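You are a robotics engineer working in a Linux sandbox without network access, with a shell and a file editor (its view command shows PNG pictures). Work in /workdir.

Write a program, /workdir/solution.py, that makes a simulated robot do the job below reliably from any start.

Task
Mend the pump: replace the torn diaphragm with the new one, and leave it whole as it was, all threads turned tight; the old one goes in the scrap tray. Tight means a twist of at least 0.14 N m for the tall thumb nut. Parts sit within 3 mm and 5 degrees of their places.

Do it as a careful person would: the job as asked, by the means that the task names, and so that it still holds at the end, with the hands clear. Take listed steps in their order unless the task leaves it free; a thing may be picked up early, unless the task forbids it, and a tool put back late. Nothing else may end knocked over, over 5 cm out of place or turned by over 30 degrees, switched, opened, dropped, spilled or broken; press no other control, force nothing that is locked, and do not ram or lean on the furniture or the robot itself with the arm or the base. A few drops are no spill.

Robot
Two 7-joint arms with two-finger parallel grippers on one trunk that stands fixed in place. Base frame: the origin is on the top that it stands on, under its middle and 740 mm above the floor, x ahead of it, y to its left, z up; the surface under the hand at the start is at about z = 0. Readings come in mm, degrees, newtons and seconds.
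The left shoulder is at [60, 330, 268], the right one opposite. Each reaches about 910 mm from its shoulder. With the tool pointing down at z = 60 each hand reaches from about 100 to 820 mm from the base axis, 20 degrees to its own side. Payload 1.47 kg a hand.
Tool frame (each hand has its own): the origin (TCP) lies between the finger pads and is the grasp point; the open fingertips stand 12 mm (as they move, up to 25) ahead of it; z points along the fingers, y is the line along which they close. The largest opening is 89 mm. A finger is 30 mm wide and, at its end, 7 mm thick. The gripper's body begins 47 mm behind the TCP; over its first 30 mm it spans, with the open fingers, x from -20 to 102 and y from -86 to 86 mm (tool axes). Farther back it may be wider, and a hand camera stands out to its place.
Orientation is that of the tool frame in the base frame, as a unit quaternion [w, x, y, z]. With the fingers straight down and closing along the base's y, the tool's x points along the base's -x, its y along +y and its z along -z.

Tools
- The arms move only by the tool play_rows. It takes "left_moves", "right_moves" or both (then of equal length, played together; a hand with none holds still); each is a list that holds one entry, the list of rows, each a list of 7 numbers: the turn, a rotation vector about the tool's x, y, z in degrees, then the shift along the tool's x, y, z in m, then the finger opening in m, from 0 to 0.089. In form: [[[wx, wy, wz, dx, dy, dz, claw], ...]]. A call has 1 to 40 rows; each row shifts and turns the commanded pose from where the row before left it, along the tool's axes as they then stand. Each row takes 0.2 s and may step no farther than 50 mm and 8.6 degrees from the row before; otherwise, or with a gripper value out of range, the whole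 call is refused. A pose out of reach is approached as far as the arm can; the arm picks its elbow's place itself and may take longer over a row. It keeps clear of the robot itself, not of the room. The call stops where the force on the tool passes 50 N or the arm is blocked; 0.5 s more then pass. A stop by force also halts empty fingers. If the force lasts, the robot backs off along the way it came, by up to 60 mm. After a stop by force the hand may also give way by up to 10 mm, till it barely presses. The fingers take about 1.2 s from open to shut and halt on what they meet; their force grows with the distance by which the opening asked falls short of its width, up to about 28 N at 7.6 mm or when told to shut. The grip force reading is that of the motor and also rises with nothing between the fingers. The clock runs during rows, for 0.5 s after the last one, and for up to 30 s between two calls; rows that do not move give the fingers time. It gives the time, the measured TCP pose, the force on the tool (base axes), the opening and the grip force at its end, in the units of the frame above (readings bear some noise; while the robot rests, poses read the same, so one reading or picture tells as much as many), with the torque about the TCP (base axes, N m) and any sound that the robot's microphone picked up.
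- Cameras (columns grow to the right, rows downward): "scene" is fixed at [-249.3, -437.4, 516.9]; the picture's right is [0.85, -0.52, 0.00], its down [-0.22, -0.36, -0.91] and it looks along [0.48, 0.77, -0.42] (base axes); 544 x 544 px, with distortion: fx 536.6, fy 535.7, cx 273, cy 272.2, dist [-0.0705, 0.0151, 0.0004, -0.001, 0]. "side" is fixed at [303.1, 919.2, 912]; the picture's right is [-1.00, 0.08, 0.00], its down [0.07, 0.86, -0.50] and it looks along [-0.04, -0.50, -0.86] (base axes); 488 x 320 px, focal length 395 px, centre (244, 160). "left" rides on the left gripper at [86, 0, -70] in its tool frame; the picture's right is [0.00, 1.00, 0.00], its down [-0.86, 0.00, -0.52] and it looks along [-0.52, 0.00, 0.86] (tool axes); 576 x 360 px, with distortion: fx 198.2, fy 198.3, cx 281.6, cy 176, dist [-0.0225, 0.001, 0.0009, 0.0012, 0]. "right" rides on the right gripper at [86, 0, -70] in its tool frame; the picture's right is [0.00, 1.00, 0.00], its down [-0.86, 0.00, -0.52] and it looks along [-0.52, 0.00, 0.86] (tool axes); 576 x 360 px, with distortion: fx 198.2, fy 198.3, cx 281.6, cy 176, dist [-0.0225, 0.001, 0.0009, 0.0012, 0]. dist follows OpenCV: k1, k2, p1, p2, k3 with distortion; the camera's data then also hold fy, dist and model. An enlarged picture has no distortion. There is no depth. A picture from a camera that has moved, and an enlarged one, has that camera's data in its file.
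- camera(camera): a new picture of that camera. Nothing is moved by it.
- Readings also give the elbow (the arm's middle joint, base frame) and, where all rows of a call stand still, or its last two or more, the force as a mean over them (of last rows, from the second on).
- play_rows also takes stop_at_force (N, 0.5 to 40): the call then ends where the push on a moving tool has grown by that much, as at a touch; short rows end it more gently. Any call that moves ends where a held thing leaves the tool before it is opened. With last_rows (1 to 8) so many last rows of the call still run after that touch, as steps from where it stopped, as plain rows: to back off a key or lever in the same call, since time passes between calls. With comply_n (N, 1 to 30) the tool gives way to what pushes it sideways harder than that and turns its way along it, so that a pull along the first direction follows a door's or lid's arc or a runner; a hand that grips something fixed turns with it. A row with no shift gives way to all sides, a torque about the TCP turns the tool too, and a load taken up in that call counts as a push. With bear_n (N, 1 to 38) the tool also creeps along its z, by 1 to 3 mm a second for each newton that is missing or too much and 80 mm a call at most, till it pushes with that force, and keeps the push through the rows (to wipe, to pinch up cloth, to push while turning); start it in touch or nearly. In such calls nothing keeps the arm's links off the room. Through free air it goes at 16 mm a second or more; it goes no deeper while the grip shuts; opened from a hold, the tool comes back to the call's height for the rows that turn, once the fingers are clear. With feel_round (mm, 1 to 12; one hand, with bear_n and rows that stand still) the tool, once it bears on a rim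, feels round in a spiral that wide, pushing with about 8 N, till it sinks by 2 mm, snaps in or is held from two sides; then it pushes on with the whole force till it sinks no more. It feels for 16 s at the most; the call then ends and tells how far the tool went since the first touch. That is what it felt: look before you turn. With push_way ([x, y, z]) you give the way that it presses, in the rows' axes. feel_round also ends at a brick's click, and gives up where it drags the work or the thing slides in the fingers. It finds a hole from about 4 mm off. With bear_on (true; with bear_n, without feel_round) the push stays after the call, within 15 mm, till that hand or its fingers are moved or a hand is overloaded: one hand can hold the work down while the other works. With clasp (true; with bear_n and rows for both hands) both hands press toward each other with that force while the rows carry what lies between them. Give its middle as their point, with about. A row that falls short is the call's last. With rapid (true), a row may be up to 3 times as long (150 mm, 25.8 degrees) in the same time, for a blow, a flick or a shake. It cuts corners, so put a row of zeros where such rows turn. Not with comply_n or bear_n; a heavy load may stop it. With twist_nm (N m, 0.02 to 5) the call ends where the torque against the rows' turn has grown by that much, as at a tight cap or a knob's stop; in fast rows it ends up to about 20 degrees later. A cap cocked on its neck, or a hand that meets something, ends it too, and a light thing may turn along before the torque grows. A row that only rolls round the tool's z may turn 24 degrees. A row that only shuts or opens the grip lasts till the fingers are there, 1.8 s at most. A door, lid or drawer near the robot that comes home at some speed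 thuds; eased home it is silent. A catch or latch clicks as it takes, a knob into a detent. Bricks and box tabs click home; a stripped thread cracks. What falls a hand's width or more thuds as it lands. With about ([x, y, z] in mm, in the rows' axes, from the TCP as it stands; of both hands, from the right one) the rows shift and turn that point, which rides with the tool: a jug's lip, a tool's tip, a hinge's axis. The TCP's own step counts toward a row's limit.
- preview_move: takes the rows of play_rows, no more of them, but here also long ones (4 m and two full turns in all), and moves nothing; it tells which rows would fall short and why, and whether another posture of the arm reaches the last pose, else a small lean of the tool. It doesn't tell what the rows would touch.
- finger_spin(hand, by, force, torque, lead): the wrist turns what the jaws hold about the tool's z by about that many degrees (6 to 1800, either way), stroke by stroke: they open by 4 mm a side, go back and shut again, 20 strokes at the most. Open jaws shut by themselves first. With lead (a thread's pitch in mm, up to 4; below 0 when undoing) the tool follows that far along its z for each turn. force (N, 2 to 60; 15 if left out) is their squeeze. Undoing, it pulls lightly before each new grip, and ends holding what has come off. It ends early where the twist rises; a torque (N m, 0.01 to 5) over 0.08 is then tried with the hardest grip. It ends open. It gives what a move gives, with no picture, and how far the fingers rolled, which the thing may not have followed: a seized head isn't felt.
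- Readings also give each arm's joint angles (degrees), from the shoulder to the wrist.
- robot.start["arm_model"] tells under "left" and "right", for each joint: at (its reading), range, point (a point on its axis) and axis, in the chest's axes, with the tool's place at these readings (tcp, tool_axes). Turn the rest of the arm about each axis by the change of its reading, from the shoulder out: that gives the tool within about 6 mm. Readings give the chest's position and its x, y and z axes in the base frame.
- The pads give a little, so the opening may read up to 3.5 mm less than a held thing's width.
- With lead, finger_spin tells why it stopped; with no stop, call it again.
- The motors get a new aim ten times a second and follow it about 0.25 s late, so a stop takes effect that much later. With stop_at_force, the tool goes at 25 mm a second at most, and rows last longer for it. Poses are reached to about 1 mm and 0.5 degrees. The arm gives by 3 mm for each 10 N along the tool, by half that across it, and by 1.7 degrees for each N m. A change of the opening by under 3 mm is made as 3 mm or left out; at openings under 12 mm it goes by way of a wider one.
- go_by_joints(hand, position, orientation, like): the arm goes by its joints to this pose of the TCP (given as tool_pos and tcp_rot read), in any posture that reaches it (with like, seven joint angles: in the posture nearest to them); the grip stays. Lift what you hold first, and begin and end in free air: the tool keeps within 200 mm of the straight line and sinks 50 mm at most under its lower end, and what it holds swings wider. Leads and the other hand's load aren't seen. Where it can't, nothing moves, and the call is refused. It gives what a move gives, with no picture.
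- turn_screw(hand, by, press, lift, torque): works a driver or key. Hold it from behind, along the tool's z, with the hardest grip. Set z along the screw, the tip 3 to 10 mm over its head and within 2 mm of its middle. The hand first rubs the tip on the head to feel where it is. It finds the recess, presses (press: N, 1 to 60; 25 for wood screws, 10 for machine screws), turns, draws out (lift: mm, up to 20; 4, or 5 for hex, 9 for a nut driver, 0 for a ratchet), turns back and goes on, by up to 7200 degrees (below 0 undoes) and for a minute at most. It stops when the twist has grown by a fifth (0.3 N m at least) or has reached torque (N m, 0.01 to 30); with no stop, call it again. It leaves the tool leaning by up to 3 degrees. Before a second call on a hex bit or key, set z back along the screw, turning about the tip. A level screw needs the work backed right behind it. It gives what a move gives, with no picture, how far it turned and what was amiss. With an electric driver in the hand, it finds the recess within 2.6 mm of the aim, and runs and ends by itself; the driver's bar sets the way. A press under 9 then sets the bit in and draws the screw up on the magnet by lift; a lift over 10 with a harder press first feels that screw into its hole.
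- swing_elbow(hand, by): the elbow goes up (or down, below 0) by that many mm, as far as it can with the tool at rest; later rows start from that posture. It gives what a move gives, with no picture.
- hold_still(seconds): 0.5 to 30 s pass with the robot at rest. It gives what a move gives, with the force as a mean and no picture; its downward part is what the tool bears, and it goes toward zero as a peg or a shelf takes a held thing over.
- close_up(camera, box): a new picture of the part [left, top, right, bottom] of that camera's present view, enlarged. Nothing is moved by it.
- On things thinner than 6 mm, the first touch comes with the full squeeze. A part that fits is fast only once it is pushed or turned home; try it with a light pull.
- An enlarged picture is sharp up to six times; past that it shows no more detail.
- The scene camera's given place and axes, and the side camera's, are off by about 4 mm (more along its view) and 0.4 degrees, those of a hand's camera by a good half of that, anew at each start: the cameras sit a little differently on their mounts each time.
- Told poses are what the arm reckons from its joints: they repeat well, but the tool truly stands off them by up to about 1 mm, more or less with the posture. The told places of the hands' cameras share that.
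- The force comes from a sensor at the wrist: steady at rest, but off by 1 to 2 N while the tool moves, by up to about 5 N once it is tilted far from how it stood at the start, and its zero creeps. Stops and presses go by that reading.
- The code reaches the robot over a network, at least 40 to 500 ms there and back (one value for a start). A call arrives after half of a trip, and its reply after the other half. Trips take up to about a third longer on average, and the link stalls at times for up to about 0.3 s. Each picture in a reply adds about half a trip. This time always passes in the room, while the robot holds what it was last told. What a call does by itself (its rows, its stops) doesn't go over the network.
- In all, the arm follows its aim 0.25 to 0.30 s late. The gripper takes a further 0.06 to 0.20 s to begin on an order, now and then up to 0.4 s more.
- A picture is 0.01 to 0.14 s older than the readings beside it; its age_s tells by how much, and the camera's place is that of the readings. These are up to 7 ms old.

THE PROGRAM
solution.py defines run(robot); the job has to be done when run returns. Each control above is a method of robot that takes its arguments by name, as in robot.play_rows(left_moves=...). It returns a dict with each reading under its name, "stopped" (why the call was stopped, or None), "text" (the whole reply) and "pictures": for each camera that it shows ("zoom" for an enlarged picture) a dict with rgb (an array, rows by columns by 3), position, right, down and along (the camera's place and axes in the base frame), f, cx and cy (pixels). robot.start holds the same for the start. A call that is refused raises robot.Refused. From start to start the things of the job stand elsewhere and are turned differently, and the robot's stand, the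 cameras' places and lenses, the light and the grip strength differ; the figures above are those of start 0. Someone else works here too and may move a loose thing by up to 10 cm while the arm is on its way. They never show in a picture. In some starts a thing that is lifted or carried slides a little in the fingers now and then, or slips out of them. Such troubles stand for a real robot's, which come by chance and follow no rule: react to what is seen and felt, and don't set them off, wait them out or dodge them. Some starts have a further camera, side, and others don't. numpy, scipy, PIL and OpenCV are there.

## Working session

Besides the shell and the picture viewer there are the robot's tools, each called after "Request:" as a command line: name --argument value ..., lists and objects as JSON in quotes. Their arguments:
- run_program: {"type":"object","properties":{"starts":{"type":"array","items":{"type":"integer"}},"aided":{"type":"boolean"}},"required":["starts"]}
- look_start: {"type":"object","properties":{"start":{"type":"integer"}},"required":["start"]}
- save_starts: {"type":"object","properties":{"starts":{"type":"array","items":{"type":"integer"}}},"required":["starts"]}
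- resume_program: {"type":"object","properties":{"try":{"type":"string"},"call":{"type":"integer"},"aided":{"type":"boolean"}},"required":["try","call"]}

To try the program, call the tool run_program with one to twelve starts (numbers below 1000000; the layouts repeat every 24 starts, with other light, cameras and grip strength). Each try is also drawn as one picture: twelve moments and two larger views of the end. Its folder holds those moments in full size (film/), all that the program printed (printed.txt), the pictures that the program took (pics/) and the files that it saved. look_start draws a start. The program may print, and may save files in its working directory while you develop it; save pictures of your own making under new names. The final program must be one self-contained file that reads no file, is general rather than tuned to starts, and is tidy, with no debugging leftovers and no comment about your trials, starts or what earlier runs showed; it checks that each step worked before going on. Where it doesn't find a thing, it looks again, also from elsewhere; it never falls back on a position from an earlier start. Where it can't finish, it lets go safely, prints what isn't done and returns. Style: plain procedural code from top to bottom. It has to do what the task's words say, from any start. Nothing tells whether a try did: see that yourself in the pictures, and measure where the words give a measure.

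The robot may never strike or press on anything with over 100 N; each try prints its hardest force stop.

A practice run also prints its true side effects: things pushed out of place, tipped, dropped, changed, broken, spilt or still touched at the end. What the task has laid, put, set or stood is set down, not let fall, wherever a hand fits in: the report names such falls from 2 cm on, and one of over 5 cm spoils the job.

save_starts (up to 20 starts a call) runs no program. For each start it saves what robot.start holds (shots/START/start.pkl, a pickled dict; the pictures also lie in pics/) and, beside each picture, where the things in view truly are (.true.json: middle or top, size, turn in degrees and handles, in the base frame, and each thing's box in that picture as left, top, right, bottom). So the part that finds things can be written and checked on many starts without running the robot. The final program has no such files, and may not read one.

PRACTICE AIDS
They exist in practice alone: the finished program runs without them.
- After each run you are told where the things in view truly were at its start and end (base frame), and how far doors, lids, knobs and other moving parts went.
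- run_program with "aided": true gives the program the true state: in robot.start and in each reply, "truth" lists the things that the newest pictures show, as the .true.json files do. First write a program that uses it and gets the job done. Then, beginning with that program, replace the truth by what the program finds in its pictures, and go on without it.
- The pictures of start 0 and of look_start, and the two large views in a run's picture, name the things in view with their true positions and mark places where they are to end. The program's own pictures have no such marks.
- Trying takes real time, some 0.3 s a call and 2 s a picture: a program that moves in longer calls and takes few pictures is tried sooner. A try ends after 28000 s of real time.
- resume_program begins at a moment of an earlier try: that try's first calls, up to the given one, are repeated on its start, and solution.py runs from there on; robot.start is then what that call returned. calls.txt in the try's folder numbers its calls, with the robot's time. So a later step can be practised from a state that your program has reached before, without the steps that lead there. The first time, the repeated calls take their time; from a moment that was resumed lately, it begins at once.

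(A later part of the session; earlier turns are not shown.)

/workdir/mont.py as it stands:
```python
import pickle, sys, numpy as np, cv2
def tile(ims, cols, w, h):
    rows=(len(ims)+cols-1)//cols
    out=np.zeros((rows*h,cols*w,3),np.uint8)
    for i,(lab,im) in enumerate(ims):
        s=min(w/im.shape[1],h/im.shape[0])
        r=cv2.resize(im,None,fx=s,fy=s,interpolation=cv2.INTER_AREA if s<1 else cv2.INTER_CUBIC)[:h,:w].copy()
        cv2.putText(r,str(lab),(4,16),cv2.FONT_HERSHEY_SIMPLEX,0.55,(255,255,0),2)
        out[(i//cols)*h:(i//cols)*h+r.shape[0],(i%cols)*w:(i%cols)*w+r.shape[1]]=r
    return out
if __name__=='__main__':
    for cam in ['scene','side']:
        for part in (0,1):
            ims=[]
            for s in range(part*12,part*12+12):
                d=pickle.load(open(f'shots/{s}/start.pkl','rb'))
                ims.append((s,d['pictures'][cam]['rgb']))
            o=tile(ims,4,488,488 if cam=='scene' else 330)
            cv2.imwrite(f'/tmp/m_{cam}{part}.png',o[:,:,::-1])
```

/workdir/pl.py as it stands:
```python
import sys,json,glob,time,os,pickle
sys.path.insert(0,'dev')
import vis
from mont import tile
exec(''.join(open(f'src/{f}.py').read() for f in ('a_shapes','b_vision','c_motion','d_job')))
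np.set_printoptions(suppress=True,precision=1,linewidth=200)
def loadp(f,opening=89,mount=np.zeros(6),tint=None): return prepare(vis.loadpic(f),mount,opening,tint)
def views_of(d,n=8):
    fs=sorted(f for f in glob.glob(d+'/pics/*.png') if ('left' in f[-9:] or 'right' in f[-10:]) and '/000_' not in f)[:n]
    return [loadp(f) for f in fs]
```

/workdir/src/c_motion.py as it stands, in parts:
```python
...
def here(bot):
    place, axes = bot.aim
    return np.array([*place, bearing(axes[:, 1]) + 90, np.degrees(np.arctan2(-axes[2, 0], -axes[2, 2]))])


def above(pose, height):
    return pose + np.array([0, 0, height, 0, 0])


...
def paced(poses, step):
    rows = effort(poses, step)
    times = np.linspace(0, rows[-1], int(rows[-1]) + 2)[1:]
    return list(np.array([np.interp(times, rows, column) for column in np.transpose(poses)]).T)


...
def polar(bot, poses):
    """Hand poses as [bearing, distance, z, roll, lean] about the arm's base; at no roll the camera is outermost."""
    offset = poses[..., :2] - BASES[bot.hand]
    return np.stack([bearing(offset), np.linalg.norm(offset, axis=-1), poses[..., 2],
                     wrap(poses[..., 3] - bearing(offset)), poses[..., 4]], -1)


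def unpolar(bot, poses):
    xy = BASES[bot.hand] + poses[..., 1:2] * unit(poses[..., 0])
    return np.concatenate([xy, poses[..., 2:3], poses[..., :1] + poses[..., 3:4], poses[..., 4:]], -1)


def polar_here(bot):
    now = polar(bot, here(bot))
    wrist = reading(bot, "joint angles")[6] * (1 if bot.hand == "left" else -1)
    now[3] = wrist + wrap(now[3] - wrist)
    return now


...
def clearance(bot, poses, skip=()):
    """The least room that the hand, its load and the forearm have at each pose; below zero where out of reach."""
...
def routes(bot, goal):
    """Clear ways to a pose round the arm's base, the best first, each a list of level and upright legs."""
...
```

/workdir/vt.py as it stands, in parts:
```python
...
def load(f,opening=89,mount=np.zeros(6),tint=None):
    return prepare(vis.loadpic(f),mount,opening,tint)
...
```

Request:
run_program --starts '[0,1,2,3,5,6,7,8,9,10,11,12]' --aided true

```text
start 0: the program ran to its end; ended at 396 s after 180 calls; force stops 0; side effects: none; picture: runs/016_start0/film.png
truly, at the start (base frame, mm): vacuum pump middle [319.0, 369.0, 78.0], turned 169.0 degrees; new diaphragm middle [-137.0, 89.0, 25.0], turned -129.0 degrees; valve plate middle [260.0, 380.0, 119.0], turned 169.0 degrees; pump head middle [253.0, 382.0, 139.0], turned 169.0 degrees; tall thumb nut middle [253.0, 342.0, 154.0], turned 169.0 degrees; tall thumb nut middle [298.0, 390.0, 154.0], turned 169.0 degrees; tall thumb nut middle [229.0, 403.0, 154.0], turned 169.0 degrees; scrap top [383.0, 601.0, 4.0], turned -113.0 degrees; pump leaflet middle [504.0, 170.0, 133.0], turned -138.0 degrees; scrap tray middle [383.0, 601.0, 13.0], turned -113.0 degrees
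truly, at the end (base frame, mm): vacuum pump middle [319.0, 368.0, 78.0], turned 169.0 degrees; new diaphragm middle [-137.0, 89.0, 25.0], turned -129.0 degrees; valve plate middle [260.0, 379.0, 119.0], turned 169.0 degrees; pump head middle [253.0, 381.0, 139.0], turned 169.0 degrees; tall thumb nut middle [308.0, 489.0, 13.0], turned 61.0 degrees; tall thumb nut middle [331.0, 234.0, 13.0], turned -140.0 degrees; tall thumb nut middle [392.0, 464.0, 13.0], turned -12.0 degrees; scrap top [383.0, 601.0, 4.0], turned -113.0 degrees; pump leaflet middle [504.0, 170.0, 133.0], turned -138.0 degrees; scrap tray middle [383.0, 601.0, 13.0], turned -113.0 degrees
Stopped: the pump head isn't found. Not done: take off the pump head, take off the valve plate, scrap the torn diaphragm, fit the new diaphragm, fit the valve plate, fit the pump head, fit the first nut, fit the second nut, fit the third nut

start 1: the program ran to its end; ended at 379 s after 176 calls; force stops 0; side effects: none; picture: runs/016_start1/film.png
truly, at the start (base frame, mm): vacuum pump middle [178.0, 119.0, 78.0], turned -52.0 degrees; new diaphragm middle [85.0, -114.0, 25.0], turned -99.0 degrees; valve plate middle [215.0, 72.0, 119.0], turned -52.0 degrees; pump head middle [219.0, 66.0, 139.0], turned -52.0 degrees; tall thumb nut middle [246.0, 96.0, 154.0], turned -52.0 degrees; tall thumb nut middle [180.0, 89.0, 154.0], turned -52.0 degrees; tall thumb nut middle [224.0, 34.0, 154.0], turned -52.0 degrees; scrap top [108.0, 563.0, 4.0], turned -115.0 degrees; pump leaflet middle [457.0, 374.0, 133.0], turned -105.0 degrees; scrap tray middle [108.0, 563.0, 13.0], turned -115.0 degrees
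truly, at the end (base frame, mm): vacuum pump middle [178.0, 119.0, 78.0], turned -52.0 degrees; new diaphragm middle [85.0, -114.0, 25.0], turned -99.0 degrees; valve plate middle [215.0, 72.0, 119.0], turned -52.0 degrees; pump head middle [220.0, 66.0, 139.0], turned -52.0 degrees; tall thumb nut middle [286.0, -73.0, 13.0], turned 99.0 degrees; tall thumb nut middle [371.0, 1.0, 13.0], turned 166.0 degrees; tall thumb nut middle [214.0, -98.0, 13.0], turned 139.0 degrees; scrap top [108.0, 563.0, 4.0], turned -115.0 degrees; spares board middle [85.0, -114.0, 9.0], turned -99.0 degrees; pump leaflet middle [457.0, 374.0, 133.0], turned -105.0 degrees
Stopped: the pump head isn't found. Not done: take off the pump head, take off the valve plate, scrap the torn diaphragm, fit the new diaphragm, fit the valve plate, fit the pump head, fit the first nut, fit the second nut, fit the third nut

start 2: the program ran to its end; ended at 864 s after 395 calls; force stops 0; side effects: none; picture: runs/016_start2/film.png
truly, at the start (base frame, mm): vacuum pump middle [233.0, 275.0, 78.0], turned 66.0 degrees; new diaphragm middle [283.0, 522.0, 25.0], turned 99.0 degrees; valve plate middle [257.0, 329.0, 119.0], turned 66.0 degrees; pump head middle [260.0, 336.0, 139.0], turned 66.0 degrees; tall thumb nut middle [222.0, 345.0, 154.0], turned 66.0 degrees; tall thumb nut middle [258.0, 290.0, 154.0], turned 66.0 degrees; tall thumb nut middle [287.0, 355.0, 154.0], turned 66.0 degrees; scrap top [302.0, -192.0, 4.0], turned 80.0 degrees; spares board middle [283.0, 522.0, 9.0], turned 99.0 degrees; scrap tray middle [302.0, -192.0, 13.0], turned 80.0 degrees
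truly, at the end (base frame, mm): vacuum pump middle [233.0, 275.0, 78.0], turned 66.0 degrees; new diaphragm middle [258.0, 329.0, 107.0], turned 52.0 degrees; valve plate middle [258.0, 330.0, 119.0], turned 66.0 degrees; pump head middle [261.0, 337.0, 139.0], turned 66.0 degrees; tall thumb nut middle [222.0, 345.0, 154.0], turned 127.0 degrees; tall thumb nut middle [258.0, 290.0, 154.0], turned -131.0 degrees; tall thumb nut middle [287.0, 355.0, 154.0], turned -100.0 degrees; torn diaphragm middle [301.0, -200.0, 11.0], turned 8.0 degrees; scrap top [302.0, -192.0, 4.0], turned 80.0 degrees; spares board middle [284.0, 522.0, 9.0], turned 99.0 degrees
The pump is mended and the torn diaphragm lies in the scrap tray.

start 3: the program ran to its end; ended at 523 s after 305 calls; force stops 0; side effects: none; picture: runs/016_start3/film.png
truly, at the start (base frame, mm): vacuum pump middle [196.0, 204.0, 78.0], turned -177.0 degrees; new diaphragm middle [-137.0, 106.0, 25.0], turned -118.0 degrees; valve plate middle [136.0, 201.0, 119.0], turned -177.0 degrees; pump head middle [129.0, 201.0, 139.0], turned -177.0 degrees; tall thumb nut middle [138.0, 162.0, 154.0], turned -177.0 degrees; tall thumb nut middle [171.0, 219.0, 154.0], turned -177.0 degrees; tall thumb nut middle [100.0, 216.0, 154.0], turned -177.0 degrees; scrap top [429.0, 645.0, 4.0], turned -122.0 degrees; pump leaflet middle [428.0, 41.0, 133.0], turned -139.0 degrees
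truly, at the end (base frame, mm): vacuum pump middle [196.0, 204.0, 78.0], turned -177.0 degrees; new diaphragm middle [-137.0, 106.0, 25.0], turned -118.0 degrees; valve plate middle [136.0, 201.0, 119.0], turned -177.0 degrees; pump head middle [129.0, 200.0, 139.0], turned -177.0 degrees; tall thumb nut middle [149.0, 57.0, 13.0], turned -40.0 degrees; tall thumb nut middle [219.0, 81.0, 13.0], turned -17.0 degrees; tall thumb nut middle [100.0, 215.0, 159.0], turned -117.0 degrees; scrap top [429.0, 645.0, 4.0], turned -122.0 degrees; spares board middle [-137.0, 106.0, 9.0], turned -118.0 degrees; pump leaflet middle [428.0, 41.0, 133.0], turned -139.0 degrees
Stopped: the hand can't get at the third nut. Not done: take off the third nut, take off the pump head, take off the valve plate, scrap the torn diaphragm, fit the new diaphragm, fit the valve plate, fit the pump head, fit the first nut, fit the second nut, fit the third nut

start 5: the program ran to its end; ended at 399 s after 166 calls; force stops 0; side effects: none; picture: runs/016_start5/film.png
truly, at the start (base frame, mm): vacuum pump middle [147.0, -99.0, 78.0], turned 80.0 degrees; new diaphragm middle [198.0, 96.0, 25.0], turned 81.0 degrees; valve plate middle [157.0, -40.0, 119.0], turned 80.0 degrees; pump head middle [159.0, -33.0, 139.0], turned 80.0 degrees; tall thumb nut middle [119.0, -33.0, 154.0], turned 80.0 degrees; tall thumb nut middle [167.0, -78.0, 154.0], turned 80.0 degrees; tall thumb nut middle [180.0, -8.0, 154.0], turned 80.0 degrees; scrap top [231.0, -621.0, 4.0], turned 75.0 degrees; spares board middle [198.0, 96.0, 9.0], turned 81.0 degrees; scrap tray middle [231.0, -621.0, 13.0], turned 75.0 degrees
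truly, at the end (base frame, mm): vacuum pump middle [147.0, -99.0, 78.0], turned 80.0 degrees; new diaphragm middle [198.0, 96.0, 25.0], turned 81.0 degrees; valve plate middle [157.0, -40.0, 119.0], turned 80.0 degrees; pump head middle [159.0, -32.0, 139.0], turned 81.0 degrees; tall thumb nut middle [74.0, 128.0, 13.0], turned -82.0 degrees; tall thumb nut middle [252.0, -112.0, 13.0], turned 153.0 degrees; tall thumb nut middle [265.0, -4.0, 13.0], turned 169.0 degrees; scrap top [231.0, -621.0, 4.0], turned 75.0 degrees; spares board middle [198.0, 96.0, 9.0], turned 81.0 degrees
Stopped: there is no place to put the pump head. Not done: take off the pump head, take off the valve plate, scrap the torn diaphragm, fit the new diaphragm, fit the valve plate, fit the pump head, fit the first nut, fit the second nut, fit the third nut

start 6: the program ran to its end; ended at 423 s after 202 calls; force stops 0; side effects: none; picture: runs/016_start6/film.png
truly, at the start (base frame, mm): vacuum pump middle [183.0, 165.0, 78.0], turned -107.0 degrees; new diaphragm middle [-127.0, 102.0, 25.0], turned -119.0 degrees; valve plate middle [166.0, 108.0, 119.0], turned -107.0 degrees; pump head middle [163.0, 101.0, 139.0], turned -107.0 degrees; tall thumb nut middle [203.0, 96.0, 154.0], turned -107.0 degrees; tall thumb nut middle [160.0, 146.0, 154.0], turned -107.0 degrees; tall thumb nut middle [139.0, 79.0, 154.0], turned -107.0 degrees; scrap top [385.0, 624.0, 4.0], turned -169.0 degrees; pump leaflet middle [447.0, 71.0, 133.0], turned -143.0 degrees; scrap tray middle [385.0, 624.0, 13.0], turned -169.0 degrees
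truly, at the end (base frame, mm): vacuum pump middle [183.0, 165.0, 78.0], turned -107.0 degrees; new diaphragm middle [-127.0, 102.0, 25.0], turned -119.0 degrees; valve plate middle [168.0, -180.0, 14.0], turned -153.0 degrees; pump head middle [352.0, 380.0, 18.0], turned -34.0 degrees; tall thumb nut middle [310.0, 169.0, 13.0], turned 139.0 degrees; tall thumb nut middle [129.0, -72.0, 13.0], turned 24.0 degrees; tall thumb nut middle [346.0, 240.0, 13.0], turned 156.0 degrees; torn diaphragm middle [394.0, 631.0, 11.0], turned 0.0 degrees; scrap top [386.0, 624.0, 4.0], turned -169.0 degrees; pump leaflet middle [447.0, 71.0, 133.0], turned -143.0 degrees; spares board middle [-127.0, 102.0, 9.0], turned -119.0 degrees
Stopped: the hand can't get at the new diaphragm. Not done: fit the new diaphragm, fit the valve plate, fit the pump head, fit the first nut, fit the second nut, fit the third nut

start 7: the program ran to its end; ended at 920 s after 387 calls; force stops 0; side effects: none; picture: runs/016_start7/film.png
truly, at the start (base frame, mm): vacuum pump middle [200.0, -106.0, 78.0], turned 23.0 degrees; new diaphragm middle [252.0, 225.0, 25.0], turned 89.0 degrees; valve plate middle [255.0, -83.0, 119.0], turned 23.0 degrees; pump head middle [262.0, -80.0, 139.0], turned 23.0 degrees; tall thumb nut middle [240.0, -47.0, 154.0], turned 23.0 degrees; tall thumb nut middle [229.0, -112.0, 154.0], turned 23.0 degrees; tall thumb nut middle [294.0, -84.0, 154.0], turned 23.0 degrees; scrap top [291.0, -503.0, 4.0], turned 90.0 degrees; scrap tray middle [291.0, -503.0, 13.0], turned 90.0 degrees
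truly, at the end (base frame, mm): vacuum pump middle [200.0, -106.0, 78.0], turned 23.0 degrees; new diaphragm middle [255.0, -82.0, 107.0], turned 72.0 degrees; valve plate middle [255.0, -83.0, 119.0], turned 23.0 degrees; pump head middle [261.0, -80.0, 139.0], turned 23.0 degrees; tall thumb nut middle [240.0, -47.0, 154.0], turned -115.0 degrees; tall thumb nut middle [229.0, -112.0, 154.0], turned -155.0 degrees; tall thumb nut middle [294.0, -84.0, 154.0], turned -145.0 degrees; torn diaphragm middle [289.0, -500.0, 11.0], turned -67.0 degrees; scrap top [291.0, -503.0, 4.0], turned 90.0 degrees
The pump is mended and the torn diaphragm lies in the scrap tray.

start 8: the program ran to its end; ended at 485 s after 205 calls; force stops 0; side effects: none; picture: runs/016_start8/film.png
truly, at the start (base frame, mm): vacuum pump middle [132.0, 121.0, 78.0], turned -128.0 degrees; new diaphragm middle [-179.0, 63.0, 25.0], turned -143.0 degrees; valve plate middle [95.0, 74.0, 119.0], turned -128.0 degrees; pump head middle [90.0, 68.0, 139.0], turned -128.0 degrees; tall thumb nut middle [125.0, 50.0, 154.0], turned -128.0 degrees; tall thumb nut middle [104.0, 112.0, 154.0], turned -128.0 degrees; tall thumb nut middle [60.0, 57.0, 154.0], turned -128.0 degrees; scrap top [301.0, 567.0, 4.0], turned -152.0 degrees; pump leaflet middle [472.0, 106.0, 133.0], turned -120.0 degrees; scrap tray middle [301.0, 567.0, 13.0], turned -152.0 degrees
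truly, at the end (base frame, mm): vacuum pump middle [132.0, 121.0, 78.0], turned -128.0 degrees; new diaphragm middle [-179.0, 63.0, 25.0], turned -143.0 degrees; valve plate middle [322.0, 254.0, 14.0], turned -91.0 degrees; pump head middle [212.0, -196.0, 18.0], turned -119.0 degrees; tall thumb nut middle [166.0, -46.0, 13.0], turned 64.0 degrees; tall thumb nut middle [238.0, 62.0, 13.0], turned 77.0 degrees; tall thumb nut middle [95.0, -118.0, 13.0], turned 153.0 degrees; torn diaphragm middle [297.0, 570.0, 11.0], turned 1.0 degrees; scrap top [301.0, 567.0, 4.0], turned -152.0 degrees; spares board middle [-179.0, 63.0, 9.0], turned -143.0 degrees
Stopped: the hand can't get at the new diaphragm. Not done: fit the new diaphragm, fit the valve plate, fit the pump head, fit the first nut, fit the second nut, fit the third nut

start 9: the program ran to its end; ended at 490 s after 242 calls; force stops 0; side effects: none; picture: runs/016_start9/film.png
truly, at the start (base frame, mm): vacuum pump middle [255.0, 211.0, 78.0], turned -146.0 degrees; new diaphragm middle [-163.0, 8.0, 25.0], turned -159.0 degrees; valve plate middle [205.0, 177.0, 119.0], turned -146.0 degrees; pump head middle [199.0, 173.0, 139.0], turned -146.0 degrees; tall thumb nut middle [227.0, 145.0, 154.0], turned -146.0 degrees; tall thumb nut middle [225.0, 210.0, 154.0], turned -146.0 degrees; tall thumb nut middle [166.0, 171.0, 154.0], turned -146.0 degrees; scrap top [361.0, 568.0, 4.0], turned -153.0 degrees; pump leaflet middle [384.0, 7.0, 133.0], turned -135.0 degrees; scrap tray middle [361.0, 568.0, 13.0], turned -153.0 degrees
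truly, at the end (base frame, mm): vacuum pump middle [253.0, 206.0, 78.0], turned -150.0 degrees; new diaphragm middle [-163.0, 8.0, 25.0], turned -159.0 degrees; valve plate middle [45.0, -137.0, 14.0], turned 163.0 degrees; pump head middle [473.0, 353.0, 18.0], turned -101.0 degrees; tall thumb nut middle [179.0, 33.0, 13.0], turned -87.0 degrees; tall thumb nut middle [114.0, 44.0, 13.0], turned 7.0 degrees; tall thumb nut middle [344.0, 384.0, 13.0], turned 70.0 degrees; torn diaphragm middle [360.0, 568.0, 11.0], turned -63.0 degrees; scrap top [361.0, 569.0, 4.0], turned -153.0 degrees; pump leaflet middle [384.0, 7.0, 133.0], turned -135.0 degrees
Stopped: the hand can't get at the new diaphragm. Not done: fit the new diaphragm, fit the valve plate, fit the pump head, fit the first nut, fit the second nut, fit the third nut

start 10: the program ran to its end; ended at 833 s after 391 calls; force stops 0; side effects: none; picture: runs/016_start10/film.png
truly, at the start (base frame, mm): vacuum pump middle [221.0, 83.0, 78.0], turned -111.0 degrees; new diaphragm middle [78.0, -144.0, 25.0], turned -66.0 degrees; valve plate middle [199.0, 28.0, 119.0], turned -111.0 degrees; pump head middle [197.0, 21.0, 139.0], turned -111.0 degrees; tall thumb nut middle [236.0, 13.0, 154.0], turned -111.0 degrees; tall thumb nut middle [197.0, 67.0, 154.0], turned -111.0 degrees; tall thumb nut middle [171.0, 1.0, 154.0], turned -111.0 degrees; pump leaflet middle [477.0, 286.0, 133.0], turned -94.0 degrees
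truly, at the end (base frame, mm): vacuum pump middle [221.0, 83.0, 78.0], turned -111.0 degrees; new diaphragm middle [199.0, 27.0, 107.0], turned -61.0 degrees; valve plate middle [199.0, 28.0, 119.0], turned -111.0 degrees; pump head middle [196.0, 20.0, 139.0], turned -111.0 degrees; tall thumb nut middle [236.0, 13.0, 154.0], turned 133.0 degrees; tall thumb nut middle [197.0, 66.0, 154.0], turned -60.0 degrees; tall thumb nut middle [171.0, 1.0, 154.0], turned -35.0 degrees; torn diaphragm middle [9.0, 570.0, 11.0], turned 53.0 degrees; scrap top [10.0, 572.0, 4.0], turned -119.0 degrees; spares board middle [78.0, -145.0, 9.0], turned -66.0 degrees
The pump is mended and the torn diaphragm lies in the scrap tray.

start 11: the program ran to its end; ended at 557 s after 288 calls; force stops 0; side effects: none; picture: runs/016_start11/film.png
truly, at the start (base frame, mm): vacuum pump middle [259.0, 190.0, 78.0], turned -140.0 degrees; new diaphragm middle [-108.0, 113.0, 25.0], turned -152.0 degrees; valve plate middle [213.0, 151.0, 119.0], turned -140.0 degrees; pump head middle [207.0, 146.0, 139.0], turned -140.0 degrees; tall thumb nut middle [238.0, 121.0, 154.0], turned -140.0 degrees; tall thumb nut middle [229.0, 186.0, 154.0], turned -140.0 degrees; tall thumb nut middle [175.0, 141.0, 154.0], turned -140.0 degrees; scrap top [474.0, 606.0, 4.0], turned -128.0 degrees; pump leaflet middle [456.0, 86.0, 133.0], turned -126.0 degrees
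truly, at the end (base frame, mm): vacuum pump middle [259.0, 189.0, 78.0], turned -140.0 degrees; new diaphragm middle [213.0, 150.0, 107.0], turned -73.0 degrees; valve plate middle [213.0, 150.0, 119.0], turned -140.0 degrees; pump head middle [208.0, 146.0, 139.0], turned -140.0 degrees; tall thumb nut middle [238.0, 121.0, 160.0], turned 5.0 degrees; tall thumb nut middle [226.0, 18.0, 13.0], turned 31.0 degrees; tall thumb nut middle [117.0, 53.0, 13.0], turned -9.0 degrees; torn diaphragm middle [481.0, 610.0, 11.0], turned -55.0 degrees; scrap top [475.0, 606.0, 4.0], turned -128.0 degrees; pump leaflet middle [456.0, 86.0, 133.0], turned -126.0 degrees
Stopped: the first nut isn't found. Not done: fit the first nut, fit the second nut, fit the third nut

start 12: the program ran to its end; ended at 455 s after 200 calls; force stops 0; side effects: none; picture: runs/016_start12/film.png
truly, at the start (base frame, mm): vacuum pump middle [320.0, 357.0, 78.0], turned -81.0 degrees; new diaphragm middle [-131.0, 109.0, 25.0], turned -137.0 degrees; valve plate middle [330.0, 298.0, 119.0], turned -81.0 degrees; pump head middle [331.0, 291.0, 139.0], turned -81.0 degrees; tall thumb nut middle [368.0, 304.0, 154.0], turned -81.0 degrees; tall thumb nut middle [308.0, 330.0, 154.0], turned -81.0 degrees; tall thumb nut middle [319.0, 261.0, 154.0], turned -81.0 degrees; scrap top [469.0, 595.0, 4.0], turned -149.0 degrees; pump leaflet middle [391.0, 56.0, 133.0], turned -138.0 degrees; scrap tray middle [469.0, 595.0, 13.0], turned -149.0 degrees
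truly, at the end (base frame, mm): vacuum pump middle [320.0, 357.0, 78.0], turned -81.0 degrees; new diaphragm middle [-131.0, 109.0, 25.0], turned -137.0 degrees; valve plate middle [234.0, 165.0, 14.0], turned -178.0 degrees; pump head middle [597.0, 400.0, 18.0], turned -66.0 degrees; tall thumb nut middle [448.0, 371.0, 13.0], turned 94.0 degrees; tall thumb nut middle [486.0, 323.0, 13.0], turned 109.0 degrees; tall thumb nut middle [386.0, 470.0, 10.0], turned 107.0 degrees; torn diaphragm middle [471.0, 599.0, 11.0], turned -38.0 degrees; scrap top [469.0, 595.0, 4.0], turned -149.0 degrees; pump leaflet middle [391.0, 56.0, 133.0], turned -138.0 degrees
Stopped: the hand can't get at the new diaphragm. Not done: fit the new diaphragm, fit the valve plate, fit the pump head, fit the first nut, fit the second nut, fit the third nut
```

```bash
cd /workdir && cat > lg.sh <<'E'
#!/bin/sh
# lg.sh RUN START FROM TO [grep -v pattern]
awk -v a=$3 -v b=$4 '$1+0>=a && $1+0<=b' runs/$1_start$2/log.txt | grep -v "${5:-zzzz}" | sed 's/  */ /g; s/\[ /[/g; s/the force on the tool changed by as much as was asked[^[]*/touch /; s/(left hand): //; s/(right hand): //' | cut -c1-${W:-210}
E
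chmod +x lg.sh; grep -c LOST runs/016_*/log.txt; grep -h "LOST\|HEARD" runs/016_*/log.txt | cut -c1-150; echo == 0; ./lg.sh 016 0 345 375; echo == 1; ./lg.sh 016 1 325 352
```

```text
runs/016_start0/log.txt:1
runs/016_start1/log.txt:1
runs/016_start10/log.txt:0
runs/016_start11/log.txt:0
runs/016_start12/log.txt:0
runs/016_start2/log.txt:0
runs/016_start3/log.txt:0
runs/016_start5/log.txt:0
runs/016_start6/log.txt:0
runs/016_start7/log.txt:0
runs/016_start8/log.txt:0
runs/016_start9/log.txt:0
 365.2      LOST pump head [259.9  379.5  215.9   78.97   0.1 ]
 353.9      LOST pump head [214.9   72.2  215.8  -52.62  -0.21]
== 0
 346.2 approach <(792, 5)> 30 -> [392.36 463.1 26. 96.82 0. ] 
 349.4 STOP row 7 touch [392.7 463.2 25.7] F [-0.3 0.4 -0.3] T -0.01 w 21.1
 349.4 lower [392.36 463.1 22. 96.82 0. ] -> 25.70 
 352.0 pic call 155 at [392.1 463. 80.3] roll 75 elb -6 TRUTH [('tall thum', [392.0, 464.0, 13.0], -12.0, 0)]
 352.0 locate [392.36 463.1 0. 146.82] 12 0 -> ([392.3 462.7 -0.4 146.82], 0.72) 
 352.0 set_down [392.36 463.1 26. 96.82 0. ] -> True 
 352.0 take_off -> None 
 352.0 > take_off pump head
 352.0 > grasp pump head
 356.8 approach 70 0 -> [260.2 378.47 167.5 438.8 0. ] 
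 356.8 pic call 159 at [260.1 378.3 237.1] roll 65 elb -36
 356.8 refine [260.2 378.47 -0. 168.8 ] -> ([260.29 379.15 -0.28 169.08], 0.74) 
 361.7 lower [260.29 379.15 167.5 439.08 0. ] 5 -> 167.60 
 363.2 grasp -> [260.29 379.15 167.5 439.08 0. ] 
 365.2 STOP row 5 the held thing left the tool; the commanded pose is now the [259.9 379.5 215.9] F [-0.6 0.6 -0.6] T -0.02 w 0.0
 365.2 LOST pump head [259.9 379.5 215.9 78.97 0.1 ]
 365.2 lift pump head [260.29 379.15 167.5 439.08 0. ] -> False 
 365.2 > look_for_part pump head
 367.4 approach <(162, 5)> -> [239.9 344.86 220. 60. 0. ] 
 367.4 pic call 166 at [239.6 344.9 220. ] roll 55 elb -40 TRUTH [('valve pla', [260.0, 379.0, 119.0], 169.0, 0)]
 367.4 locate [259.9 379.5 0. 78.97] 130 180 -> ([246.98 361.89 -0.04 133.71], 0.21) 
 371.8 approach <(162, 5)> -> [229.26 405.21 220. 320. 0. ] 
 371.8 pic call 169 at [229.5 404.8 220.1] roll -64 elb 169
 371.8 locate [259.9 379.5 0. 78.97] 200 180 -> ([81.63 338.38 -0.02 13.86], 0.32) 
 374.0 SWING -> [-186. 307. 434.] [-7.8 -65.9 -11.7 162.9 -10.9 82.5 -51.2]
== 1
 326.5 lower [222.85 34.74 173.03 307.56 0. ] 5 -> 172.80 
 328.0 grasp -> [222.85 34.74 173.03 307.56 0. ] 
 329.3 lower [222.85 34.74 182.03 307.56 0. ] 5 -> 182.10 
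 330.5 lift third nut [222.85 34.74 173.03 307.56 0. ] -> True 
 331.7 SWING -> [84.9 420. 551. ] [90.6 -26.7 -27.3 145.2 -13.9 59.9 21. ]
 335.4 approach <(784, 5)> 30 -> [214.28 -95.48 26. -55.07 0. ] 
 338.4 STOP row 6 touch [214.1 -96.5 26.3] F [0.2 0.3 0.3] T 0.0 w 20.8
 338.4 lower [214.28 -95.48 22. -55.07 0. ] -> 26.30 
 341.0 pic call 152 at [214.7 -95.6 81.4] roll 15 elb -24 TRUTH [('tall thum', [214.0, -98.0, 13.0], 139.0, 0)]
 341.0 locate [214.28 -95.48 0. -55.07] 12 0 -> ([213.84 -97.07 -0.03 -55.07], 0.64) 
 341.0 set_down [214.28 -95.48 26. -55.07 0. ] -> True 
 341.0 take_off -> None 
 341.0 > take_off pump head
 341.0 > grasp pump head
 345.9 approach 70 0 -> [214.33 73. 167.52 307.56 0. ] 
 345.9 pic call 156 at [214.1 72.5 237. ] roll 7 elb 90
 345.9 refine [214.33 73. 0.02 307.56] -> ([214.43 72.36 -0.15 307.55], 0.82) 
 350.8 lower [214.43 72.36 167.52 307.55 0. ] 5 -> 167.20 
```

```bash
cd /workdir && echo == 3; ./lg.sh 016 3 300 530 "refine\|lower" | W=170 cut -c1-170 | awk '/PREVIEW/{n++; if(n>6) next} {print}' | tail -42; echo == 11; ./lg.sh 016 11 508 530 | cut -c1-190
```

```text
== 3
 503.6 > grasp third nut
 505.6 SWING -> [-108. 567.1 333.8] [56.3 -87.3 9.5 171.1 9.4 96.1 46.1]
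 505.6 PREVIEW 7 row 1 (row 1: the arm would meet the robot's body; short by 16.0 mm and 0.0 degrees; another posture of the ar
 505.6 PREVIEW 9 row 1 (row 1: the arm would meet the robot's body; short by 16.0 mm and 0.0 degrees; another posture of the ar
 505.6 PREVIEW 9 row 1 (row 1: the arm would meet the robot's body; short by 16.0 mm and 0.0 degrees; another posture of the ar
 505.6 PREVIEW 11 row 1, 11 (row 1: the arm would meet the robot's body; short by 36.0 mm and 0.0 degrees; another posture of th
 505.6 PREVIEW 7 row 1, 4, 7 (row 1: the arm would meet the robot's body; short by 16.0 mm and 0.0 degrees; no clear posture re
 505.6 PREVIEW 9 row 1, 6, 9 (row 1: the arm would meet the robot's body; short by 16.0 mm and 0.0 degrees; no clear posture re
 505.6 approach 40 0 -> None 
 511.3 SWING -> [-108. 567.1 333.8] [56.3 -87.3 9.5 171.1 9.4 96.1 46.1]
 511.3 approach <(108, 5)> -> None cpu1.3
 511.3 END cpu 11
== 11
 509.9 lower [165.33 -19.82 26.08 16.74 0. ] 5 -> 26.50 
 511.2 grasp -> [165.33 -19.82 26.08 16.74 0. ] 
 512.5 lift first nut [165.33 -19.82 26.08 16.74 0. ] -> True 
 512.5 > insert first nut 6
 516.2 approach <(6, 5)> 28 -> [238.32 119.11 173.74 334.98 0. ] 
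 516.2 pic call 264 at [238.6 118.9 201.7] roll 25 elb 38 TRUTH [('tall thum', [239.0, 118.0, 189.0], 5.0, 1)]
 516.2 refine [213.13 149.15 0.74 219.98] -> ([212.97 149.92 0.98 220.07], 0.83) 
 516.2 pic call 265 at [238.6 118.9 201.7] roll 25 elb 38
 516.2 refine [238.6 118.9 175.7 -215.01] -> ([238.43 118.35 176.67 -215.01], 0.82) 
 516.2 refine [238.6 118.9 171.7 -215.01] -> ([238.55 118.71 170.49 -215.01], 0.40) 
 516.2 refine [238.6 118.9 167.7 -215.01] -> ([238.65 118.97 165.08 -215.01], 0.49) 
 516.2 refine [238.6 118.9 163.7 -215.01] -> ([238.61 118.96 165.04 -215.01], 0.46) 
 516.2 held_pose -> ([-0.17 -0.55 -25.03 -189.99], True) 
 519.7 STOP row 5 touch [238.5 119.9 180. ] F [-0.3 0.6 -0.2] T 0.01 w 21.6
 519.7 lower [238.37 120.47 170.01 335.07 0. ] 4 -> 180.00 
 522.8 STOP row 2 it sank and bears again, or is held from two sides; the comm [237.7 121.3 173.2] F [0.6 -0.4 0.4] T 0.01 w 21.6
 525.4 insert -> True 
 525.4 pic call 271 at [237.2 121.9 218.1] roll 25 elb 37 TRUTH [('valve pla', [213.0, 150.0, 119.0], -140.0, 0), ('tall thum', [238.0, 121.0, 160.0], 5.0, 0)]
 525.4 refine [212.97 149.92 0.98 220.07] -> ([212.96 149.83 0.96 219.91], 0.80) 
 525.4 locate [238.11 119.76 147.96 219.91] 6 0 -> ([237.85 120.08 147.94 219.91], 0.50) 
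 525.4 on_seat first nut 6 -> False 
 525.4 > grasp first nut
 525.4 > look_for_part first nut
 527.5 approach <(162, 5)> -> [200.53 133.44 220. 340. 0. ] 
 527.5 pic call 274 at [200.5 133.7 219.5] roll 34 elb 22
 527.5 locate [238.11 119.76 0. 219.91] 130 0 -> ([115.7 51.69 -0.36 219.91], 0.77) 
```

```bash
cd /workdir && for s in 6 8 9 12; do echo == $s; grep -A6 "put_on new" runs/016_start$s/log.txt | sed 's/  */ /g' | cut -c1-200; grep -A5 "look_for_part new" runs/016_start$s/log.txt | sed 's/  */ /g' | cut -c1-160 | grep locate; done; echo == 5;  ./lg.sh 016 5 378 400 | cut -c1-190; ls runs/016_*/fail*
```

```text
== 6
 406.9 > put_on new diaphragm
 406.9 > grasp new diaphragm
 406.9 approach 55 0 -> None cpu8.9
 422.5 approach <(108, 5)> -> [128.01 95.2 329.21 20. 0. ] 
 422.5 END cpu 20
 59.1 locate [-126. 100. 18. 240.] 130 0 -> ([-126.96 102.6 16.99 240. ], 0.80) 
== 8
 469.0 > put_on new diaphragm
 469.0 > grasp new diaphragm
 469.0 approach 55 0 -> None cpu8.5
 485.1 approach <(108, 5)> -> [ 57.5 60.86 329.33 20. 0. ] 
 485.1 END cpu 20
 72.7 locate [-177. 70. 18. 128.] 130 0 -> ([-178.27 64.13 17.67 128. ], 0.83) 
== 9
 476.2 > put_on new diaphragm
 476.2 > grasp new diaphragm
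 476.2 approach 55 0 -> None cpu8.1
 490.0 approach <(108, 5)> -> [159.02 179.92 331.19 0. 0. ] 
 490.0 END cpu 24
 65.5 locate [-165. 12. 18. 112.] 130 0 -> ([-164.11 11.63 17.51 112. ], 0.80) 
== 12
 440.4 > put_on new diaphragm
 440.4 > grasp new diaphragm
 440.4 approach 55 0 -> None cpu8.3
 454.6 approach <(108, 5)> -> [309.5 264.33 331.46 60. 0. ] 
 454.6 END cpu 20
 65.8 locate [-130. 110. 18. 128.] 130 0 -> ([-131.02 110.1 17.35 128. ], 0.83) 
== 5
 392.4 STOP row 13 touch [157.4 -39.6 172.1] F [0.2 0.2 -3.1] T 0.02 w 25.9
 392.4 lower [157.16 -40.17 0. -10.36 0. ] -> 172.10 
 396.7 SWING -> [-5.9 -426. 542.1] [60.2 -33. 9.9 146.5 5.8 66.5 76.8]
 399.3 approach <(108, 5)> -> [117.22 -40.14 329.5 0. 0. ] 
 399.3 END cpu 21
runs/016_start12/fail1.pkl
runs/016_start3/fail1.pkl
runs/016_start3/fail2.pkl
runs/016_start5/fail1.pkl
runs/016_start5/fail2.pkl
runs/016_start6/fail1.pkl
runs/016_start8/fail1.pkl
runs/016_start9/fail1.pkl
```

```bash
cd /workdir && cat >> pl.py <<'E'
def failed(path):
    v,reply,a,k=pickle.load(open(path,'rb'))
    return SimpleNamespace(**v,reply=reply),a,k
E
cat > /tmp/t.py <<'E'
exec(open('pl.py').read())
for f in ('016_start6/fail1','016_start12/fail1','016_start5/fail1','016_start3/fail1'):
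    bot,a,k=failed(f'runs/{f}.pkl'); goals=np.array(a[0]); hover=a[1]; skip=a[2] if len(a)>2 else ()
    print(f,'here',here(bot),polar_here(bot),'clear here',clearance(bot,here(bot)[None]),clearance(bot,above(here(bot),30)[None]),clearance(bot,above(here(bot),60)[None]))
    print({n:p for n,p in bot.at.items() if n not in bot.fitted})
    print(' goal',goals[0],'room',clearance(bot,goals[:21],skip),'\n hover',clearance(bot,above(goals[:21],hover)))
    start=polar_here(bot); end=polar(bot,goals[len(goals)//2 if len(goals)<30 else 0]); print(' polar',start,end)
    if len(goals)==21:
        for r in (185,215,250):
          for roll in (-90,0,90):
            P=np.array([[b,r,z,roll,0] for b in np.arange(40,-140,-10) for z in range(60,400,30)],float)
            print(r,roll,clearance(bot,unpolar(bot,P)).reshape(18,-1).max(1).round())
E
python3 /tmp/t.py
```

```text
016_start6/fail1 here [390.  630.   88.7 147.3  -0. ] [ 42.3 446.   88.7 105.   -0. ] clear here [41.8] [71.1] [99.5]
{'pump': array([165.6, 108.9,  -0.8, 253.2]), 'tray': array([383.7, 625.3,  -0.5, 191.2]), 'board': array([-126.,  100.,    0.,  240.]), 'leaflet': array([444. ,  70. ,   0. , 216.5]), 'torn diaphragm': array([393.5, 631.9,   3.5,  -0.7]), 'valve plate': array([ 167.9, -178.9,   -0.3, -152.6]), 'pump head': array([345.8, 385. ,  -1. , -33.6]), 'first nut': array([309.4, 169.8,  -0.8, -73. ]), 'second nut': array([128.9, -71.4,  -0.6, 174.8]), 'third nut': array([346. , 240.7,  -0.8, -42.3]), 'new diaphragm': array([-127. ,  102.6,   17. ,  240. ])}
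 goal [-127.   102.6   48.  -279.4    0. ] room [ 38.5  43.4  38.8  37.1  38.5  42.8  39.   34.3  31.1  29.9  30.9  33.9  22.    1.5 -13.3  -5.4 -13.7  -1.   17.1  34.3  31.1] 
 hover [43.  43.  43.  43.  43.  43.  43.  43.  42.8 41.  41.2 43.  43.  26.1 13.   9.8 11.  10.9 21.8 39.3 42.8]
 polar [ 42.3 446.   88.7 105.   -0. ] [-129.4  294.4   48.     0.     0. ]
185 -90 [125. 125. 125. 125. 125. 125. 125. 125. 125. 125. 125. 114.  93.  83.  87.  76.  80.  98.]
185 0 [127. 137. 137. 137. 137. 137. 137. 137. 137. 137. 137. 137. 116.  78.  47.  37.  43.  75.]
185 90 [125. 125. 125. 125. 125. 125. 125. 125. 125. 125. 125. 125. 125. 109.  87.  76.  80.  84.]
215 -90 [140. 151. 151. 151. 151. 151. 151. 151. 151. 151. 143. 105.  75.  56.  59.  46.  53.  82.]
215 0 [140. 165. 165. 165. 165. 165. 165. 165. 165. 165. 165. 149. 111.  66.  23.   7.  28.  75.]
215 90 [140. 151. 151. 151. 151. 151. 151. 151. 151. 151. 151. 151. 118.  91.  61.  46.  52.  55.]
250 -90 [159. 180. 180. 180. 180. 180. 180. 180. 180. 173. 143. 101.  60.  28.  24.  12.  30.  61.]
250 0 [159. 181. 199. 199. 199. 199. 199. 199. 199. 180. 153. 132. 102.  60.   4. -27.  18.  59.]
250 90 [159. 180. 180. 180. 180. 180. 180. 180. 180. 180. 170. 145. 104.  69.  34.  12.  21.  26.]
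016_start12/fail1 here [470.  600.   94.2 108.4  -0. ] [ 33.4 490.9  94.2  75.   -0. ] clear here [46.7] [76.5] [106.4]
{'pump': array([329.5, 299. ,   1.5, 279.2]), 'tray': array([468.5, 596.3,  -0.1, 210.8]), 'board': array([-130.,  110.,    0.,  128.]), 'leaflet': array([390. ,  54. ,   0. , 222.5]), 'torn diaphragm': array([469.9, 599.9,   4.6, -39.6]), 'valve plate': array([ 233.9,  166.2,    1.1, -178.5]), 'pump head': array([593.6, 407.7,   0.4, -66.5]), 'first nut': array([ 447.1,  372.2,   -0.1, -124. ]), 'second nut': array([485.8, 323. ,  -0.5, 284. ]), 'third nut': array([461.7, 442.6,  -0.3, -59.3]), 'new diaphragm': array([-131. ,  110.1,   17.4,  128. ])}
 goal [-131.   110.1   48.4 -281.     0. ] room [46.3 51.1 46.5 44.6 45.8 49.9 47.4 42.6 39.4 38.1 38.9 41.8 28.4  8.6 -4.7  0.6 -5.3  4.7 22.6 42.6 39.4] 
 hover [43.1 43.1 43.1 43.1 43.1 43.1 43.1 43.1 43.1 43.1 43.1 43.1 43.1 34.3 21.3 17.8 19.3 18.8 28.7 43.1 43.1]
 polar [ 33.4 490.9  94.2  75.   -0. ] [-131.   291.3   48.4    0.     0. ]
185 -90 [125. 125. 125. 125. 125. 125. 125. 125. 125. 125. 125. 114.  93.  83.  87.  76.  80.  98.]
185 0 [127. 137. 137. 137. 137. 137. 137. 137. 137. 137. 137. 137. 116.  78.  47.  37.  43.  75.]
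185 90 [125. 125. 125. 125. 125. 125. 125. 125. 125. 125. 125. 125. 125. 109.  87.  76.  80.  84.]
215 -90 [140. 151. 151. 151. 151. 151. 151. 151. 151. 151. 143. 105.  75.  56.  59.  46.  53.  82.]
215 0 [140. 165. 165. 165. 165. 165. 165. 165. 165. 165. 161. 142. 111.  66.  23.   7.  28.  74.]
215 90 [140. 151. 151. 151. 151. 151. 151. 151. 151. 151. 151. 151. 118.  91.  61.  46.  52.  55.]
250 -90 [159. 180. 180. 180. 180. 180. 180. 180. 180. 166. 143. 101.  60.  28.  24.  12.  30.  61.]
250 0 [159. 181. 199. 199. 199. 199. 199. 199. 199. 186. 162. 132. 102.  60.   4. -27.  18.  59.]
250 90 [159. 180. 180. 180. 180. 180. 180. 180. 180. 180. 164. 141. 104.  69.  34.  12.  21.  26.]
016_start5/fail1 here [157.2 -40.2 215.6 -10.4  -0. ] [ 71.5 305.7 215.6 -81.8  -0. ] clear here [14.9] [42.2] [71.3]
{'pump': array([157.2, -40.1,  -0.5,  79.7]), 'tray': array([ 230., -620.,    0.,  256.]), 'board': array([199.,  98.,   0., 344.]), 'pump head': array([157.2, -40.1, 120.5,  79.7]), 'first nut': array([ 74.1, 127.9,  -0.1,  78.3]), 'second nut': array([ 251.9, -111.4,   -0.4,  -46.5]), 'third nut': array([264.7,  -3.6,  -0.5, -17.2]), 'new diaphragm': array([197.7,  96.9,  17.1, 344. ])}
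 goal [-59.5 176.2  46.5  -1.7   0. ] room [-26.  -26.  -26.  -26.  -26.  -26.  -26.  -26.  -45.9 -45.9 -45.9 -45.9 -45.9 -45.9 -45.9 -45.9 -40.9 -40.9 -40.9 -40.9 -40.9] 
 hover [-23.7 -23.7 -23.7 -23.7 -23.7 -23.7 -23.7 -23.7 -41.1 -41.1 -41.1 -41.1 -41.1 -41.1 -41.1 -41.1 -45.  -45.  -45.  -45.  -45. ]
 polar [ 71.5 305.7 215.6 -81.8  -0. ] [ 103.3  520.1   46.5 -105.     0. ]
016_start3/fail1 here [ 99.  214.6 198.9 -11.7   0. ] [-71.3 121.8 198.9  59.6   0. ] clear here [-1.2] [16.1] [22.5]
{'pump': array([135.4, 199.9,   1.7, 183. ]), 'tray': array([430., 650.,   0., 232.]), 'board': array([-137.,  106.,    0.,  240.]), 'leaflet': array([424. ,  38. ,   0. ,  40.5]), 'first nut': array([ 147.5,   55.5,    0.7, -242.2]), 'second nut': array([218.2,  78.8,   0.5, 147.4]), 'new diaphragm': array([-137.6,  105.6,   18.8,  240. ])}
 goal [ 99.1 214.6 174.7 133.    0. ] room [-23.9   4.3  13.   16.1  19.2  13. ] 
 hover [-23.9   4.3  12.4  12.4  12.4  12.4]
 polar [-71.3 121.8 198.9  59.6   0. ] [-71.3 121.9 174.7  24.3   0. ]
```

```bash
cd /workdir && cat > /tmp/t.py <<'E'
exec(open('pl.py').read())
bot,a,k=failed(f'runs/016_start6/fail1.pkl'); goals=np.array(a[0]); hover=a[1]
g=above(goals[17+2],hover); print(g, polar(bot,g), len(routes(bot,g)))
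start, end = polar_here(bot), polar(bot, g)
share = np.linspace(0, 1, 41); bulge = np.minimum(np.minimum(share, 1 - share) / 0.3, 1)
track = start + share[:, None] * (end - start); track[:,2]=0; track[:,1]+=bulge*(185-track[:,1])
track=unpolar(bot,track); track=np.array([track[0],*paced(track,25)])
for p in track: 
    P=np.repeat(p[None],12,0); P[:,2]=np.arange(55,400,30); print(polar(bot,p),clearance(bot,P).round())
E
python3 /tmp/t.py | tail -32
```

```text
[ 31.8 384.9   0.  106.8   0. ] [ 12.  36.  64.  93. 123. 153. 183. 212. 242. 257. 259. 262.]
[ 28.9 369.4   0.  107.3   0. ] [ 32.  49.  73. 100. 128. 157. 186. 216. 245. 247. 249. 252.]
[ 26.  353.4   0.  107.8   0. ] [ 30.  50.  76. 103. 132. 159. 186. 214. 238. 238. 240. 243.]
[ 23.  337.1   0.  108.3   0. ] [ 11.  39.  68.  94. 121. 150. 178. 208. 231. 231. 233. 236.]
[ 19.9 320.8   0.  108.9   0. ] [  7.  30.  57.  85. 115. 144. 174. 203. 220. 227. 229. 232.]
[ 16.6 304.3   0.  109.5   0. ] [ -7.  22.  52.  82. 112. 142. 172. 198. 204. 211. 218. 228.]
[ 13.2 287.2   0.  110.    0. ] [ -6.  22.  52.  82. 112. 142. 172. 182. 187. 194. 201. 212.]
[  9.7 269.8   0.  110.6   0. ] [ -8.  22.  52.  82. 112. 142. 162. 165. 169. 177. 185. 197.]
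[  6.  252.2   0.  111.3   0. ] [  3.  25.  54.  83. 105. 125. 144. 147. 152. 160. 169. 181.]
[  2.1 234.2   0.  111.9   0. ] [  7.  37.  59.  69.  87. 110. 126. 130. 135. 143. 152. 166.]
[ -2.  215.9   0.  112.7   0. ] [ 18.  31.  39.  51.  73.  99. 108. 112. 117. 125. 136. 151.]
[ -6.3 197.1   0.  113.4   0. ] [-100. -100.   21.   38.   64.   89.   90.   93.  100.  107.  119.  136.]
[-12.  184.9   0.  114.5   0. ] [-100. -100.    3.   29.   58.   77.   78.   81.   88.   96.  109.  124.]
[-19.5 184.9   0.  115.8   0. ] [-100. -100.   -3.   27.   57.   78.   78.   79.   86.   97.  109.  124.]
[-27.1 184.9   0.  117.1   0. ] [-100. -100.   -3.   20.   42.   70.   77.   77.   84.   97.  110.  124.]
[-34.6 185.    0.  118.4   0. ] [-100. -100.   -7.    6.   35.   65.   75.   76.   83.   97.  110.  124.]
[-42.2 184.9   0.  119.8   0. ] [-100. -100.  -20.    5.   35.   51.   72.   74.   81.   95.  110.  124.]
[-49.7 184.9   0.  121.1   0. ] [-100. -100.  -23.    5.   24.   37.   61.   72.   79.   94.  111.  124.]
[-57.3 184.9   0.  122.4   0. ] [-100. -100.  -15.    1.    2.   25.   53.   70.   78.   92.  111.  124.]
[-64.8 185.    0.  123.7   0. ] [-100. -100.  -24.  -19.   -4.   23.   52.   69.   76.   91.  111.  124.]
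[-72.4 184.9   0.  125.    0. ] [-100. -100.  -11.    4.   10.   29.   56.   67.   75.   90.  110.  124.]
[-79.4 189.2   0.  126.3   0. ] [-100. -100.   -0.   15.   33.   44.   66.   69.   77.   92.  111.  127.]
[-84.9 204.7   0.  127.3   0. ] [-100.  -15.    6.   21.   39.   53.   73.   83.   89.   94.  102.  103.]
[-90.2 219.1   0.  128.2   0. ] [-10.  -9.  10.  36.  51.  54.  59.  61.  68.  70.  78.  79.]
[-95.4 232.2   0.  129.1   0. ] [-7. 14. 25. 28. 30. 33. 37. 40. 45. 48. 54. 56.]
[-100.5  244.     0.   130.     0. ] [ 2.  8. 12. 15. 15. 19. 19. 23. 25. 29. 33. 36.]
[-105.6  254.7    0.   130.9    0. ] [-7. -7. -4. -3.  2.  2.  9. 10. 12. 16. 17. 20.]
[-110.5  264.4    0.   131.7    0. ] [-12. -12. -12. -12. -11. -10.  -7.  -6.  -1.  -0.   7.   7.]
[-115.3  273.2    0.   132.6    0. ] [ -6. -10. -10. -11. -12. -12. -12. -11. -11. -10.  -7.  -7.]
[-120.1  281.1    0.   133.4    0. ] [ 3.  3.  3. -3. -3. -7. -7. -8. -9. -9. -9. -8.]
[-124.8  288.2    0.   134.2    0. ] [-5. 20. 23. 15. 15.  8.  8.  3.  2. -1. -1. -2.]
[-129.4  294.4    0.   135.     0. ] [-2. 25. 39. 38. 36. 29. 29. 22. 22. 16. 15. 11.]
```

```bash
cd /workdir && cat > /tmp/t.py <<'E'
exec(open('pl.py').read())
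bot,a,k=failed(f'runs/016_start6/fail1.pkl'); goals=np.array(a[0]); hover=a[1]
print([len(routes(bot,above(g,hover))) for g in goals])
print(a[1:],k)
E
python3 /tmp/t.py | tail -32; tail -12 runs/016_start6/calls.txt; tail -5 runs/016_start6/log.txt | cut -c1-200
```

```text
[0, 0, 0, 0, 0, 0, 0, 0, 0, 0, 0, 0, 0, 0, 0, 0, 0, 0, 0, 0, 0]
(55, ['new diaphragm', 'board', 'tray'], 0) {}
191 391.3 s play_rows
192 393.4 s play_rows
193 393.9 s preview_move
194 400.5 s play_rows
195 400.8 s camera
196 402.1 s play_rows
197 404.2 s play_rows
198 405.4 s play_rows
199 406.9 s play_rows
200 407.0 s close_up
201 416.4 s preview_move
202 422.5 s play_rows
 406.9  > put_on new diaphragm
 406.9    > grasp new diaphragm
 406.9      approach 55 0 -> None cpu8.9
 422.5  approach <(108, 5)> -> [128.01  95.2  329.21  20.     0.  ] 
 422.5  END cpu 20
```

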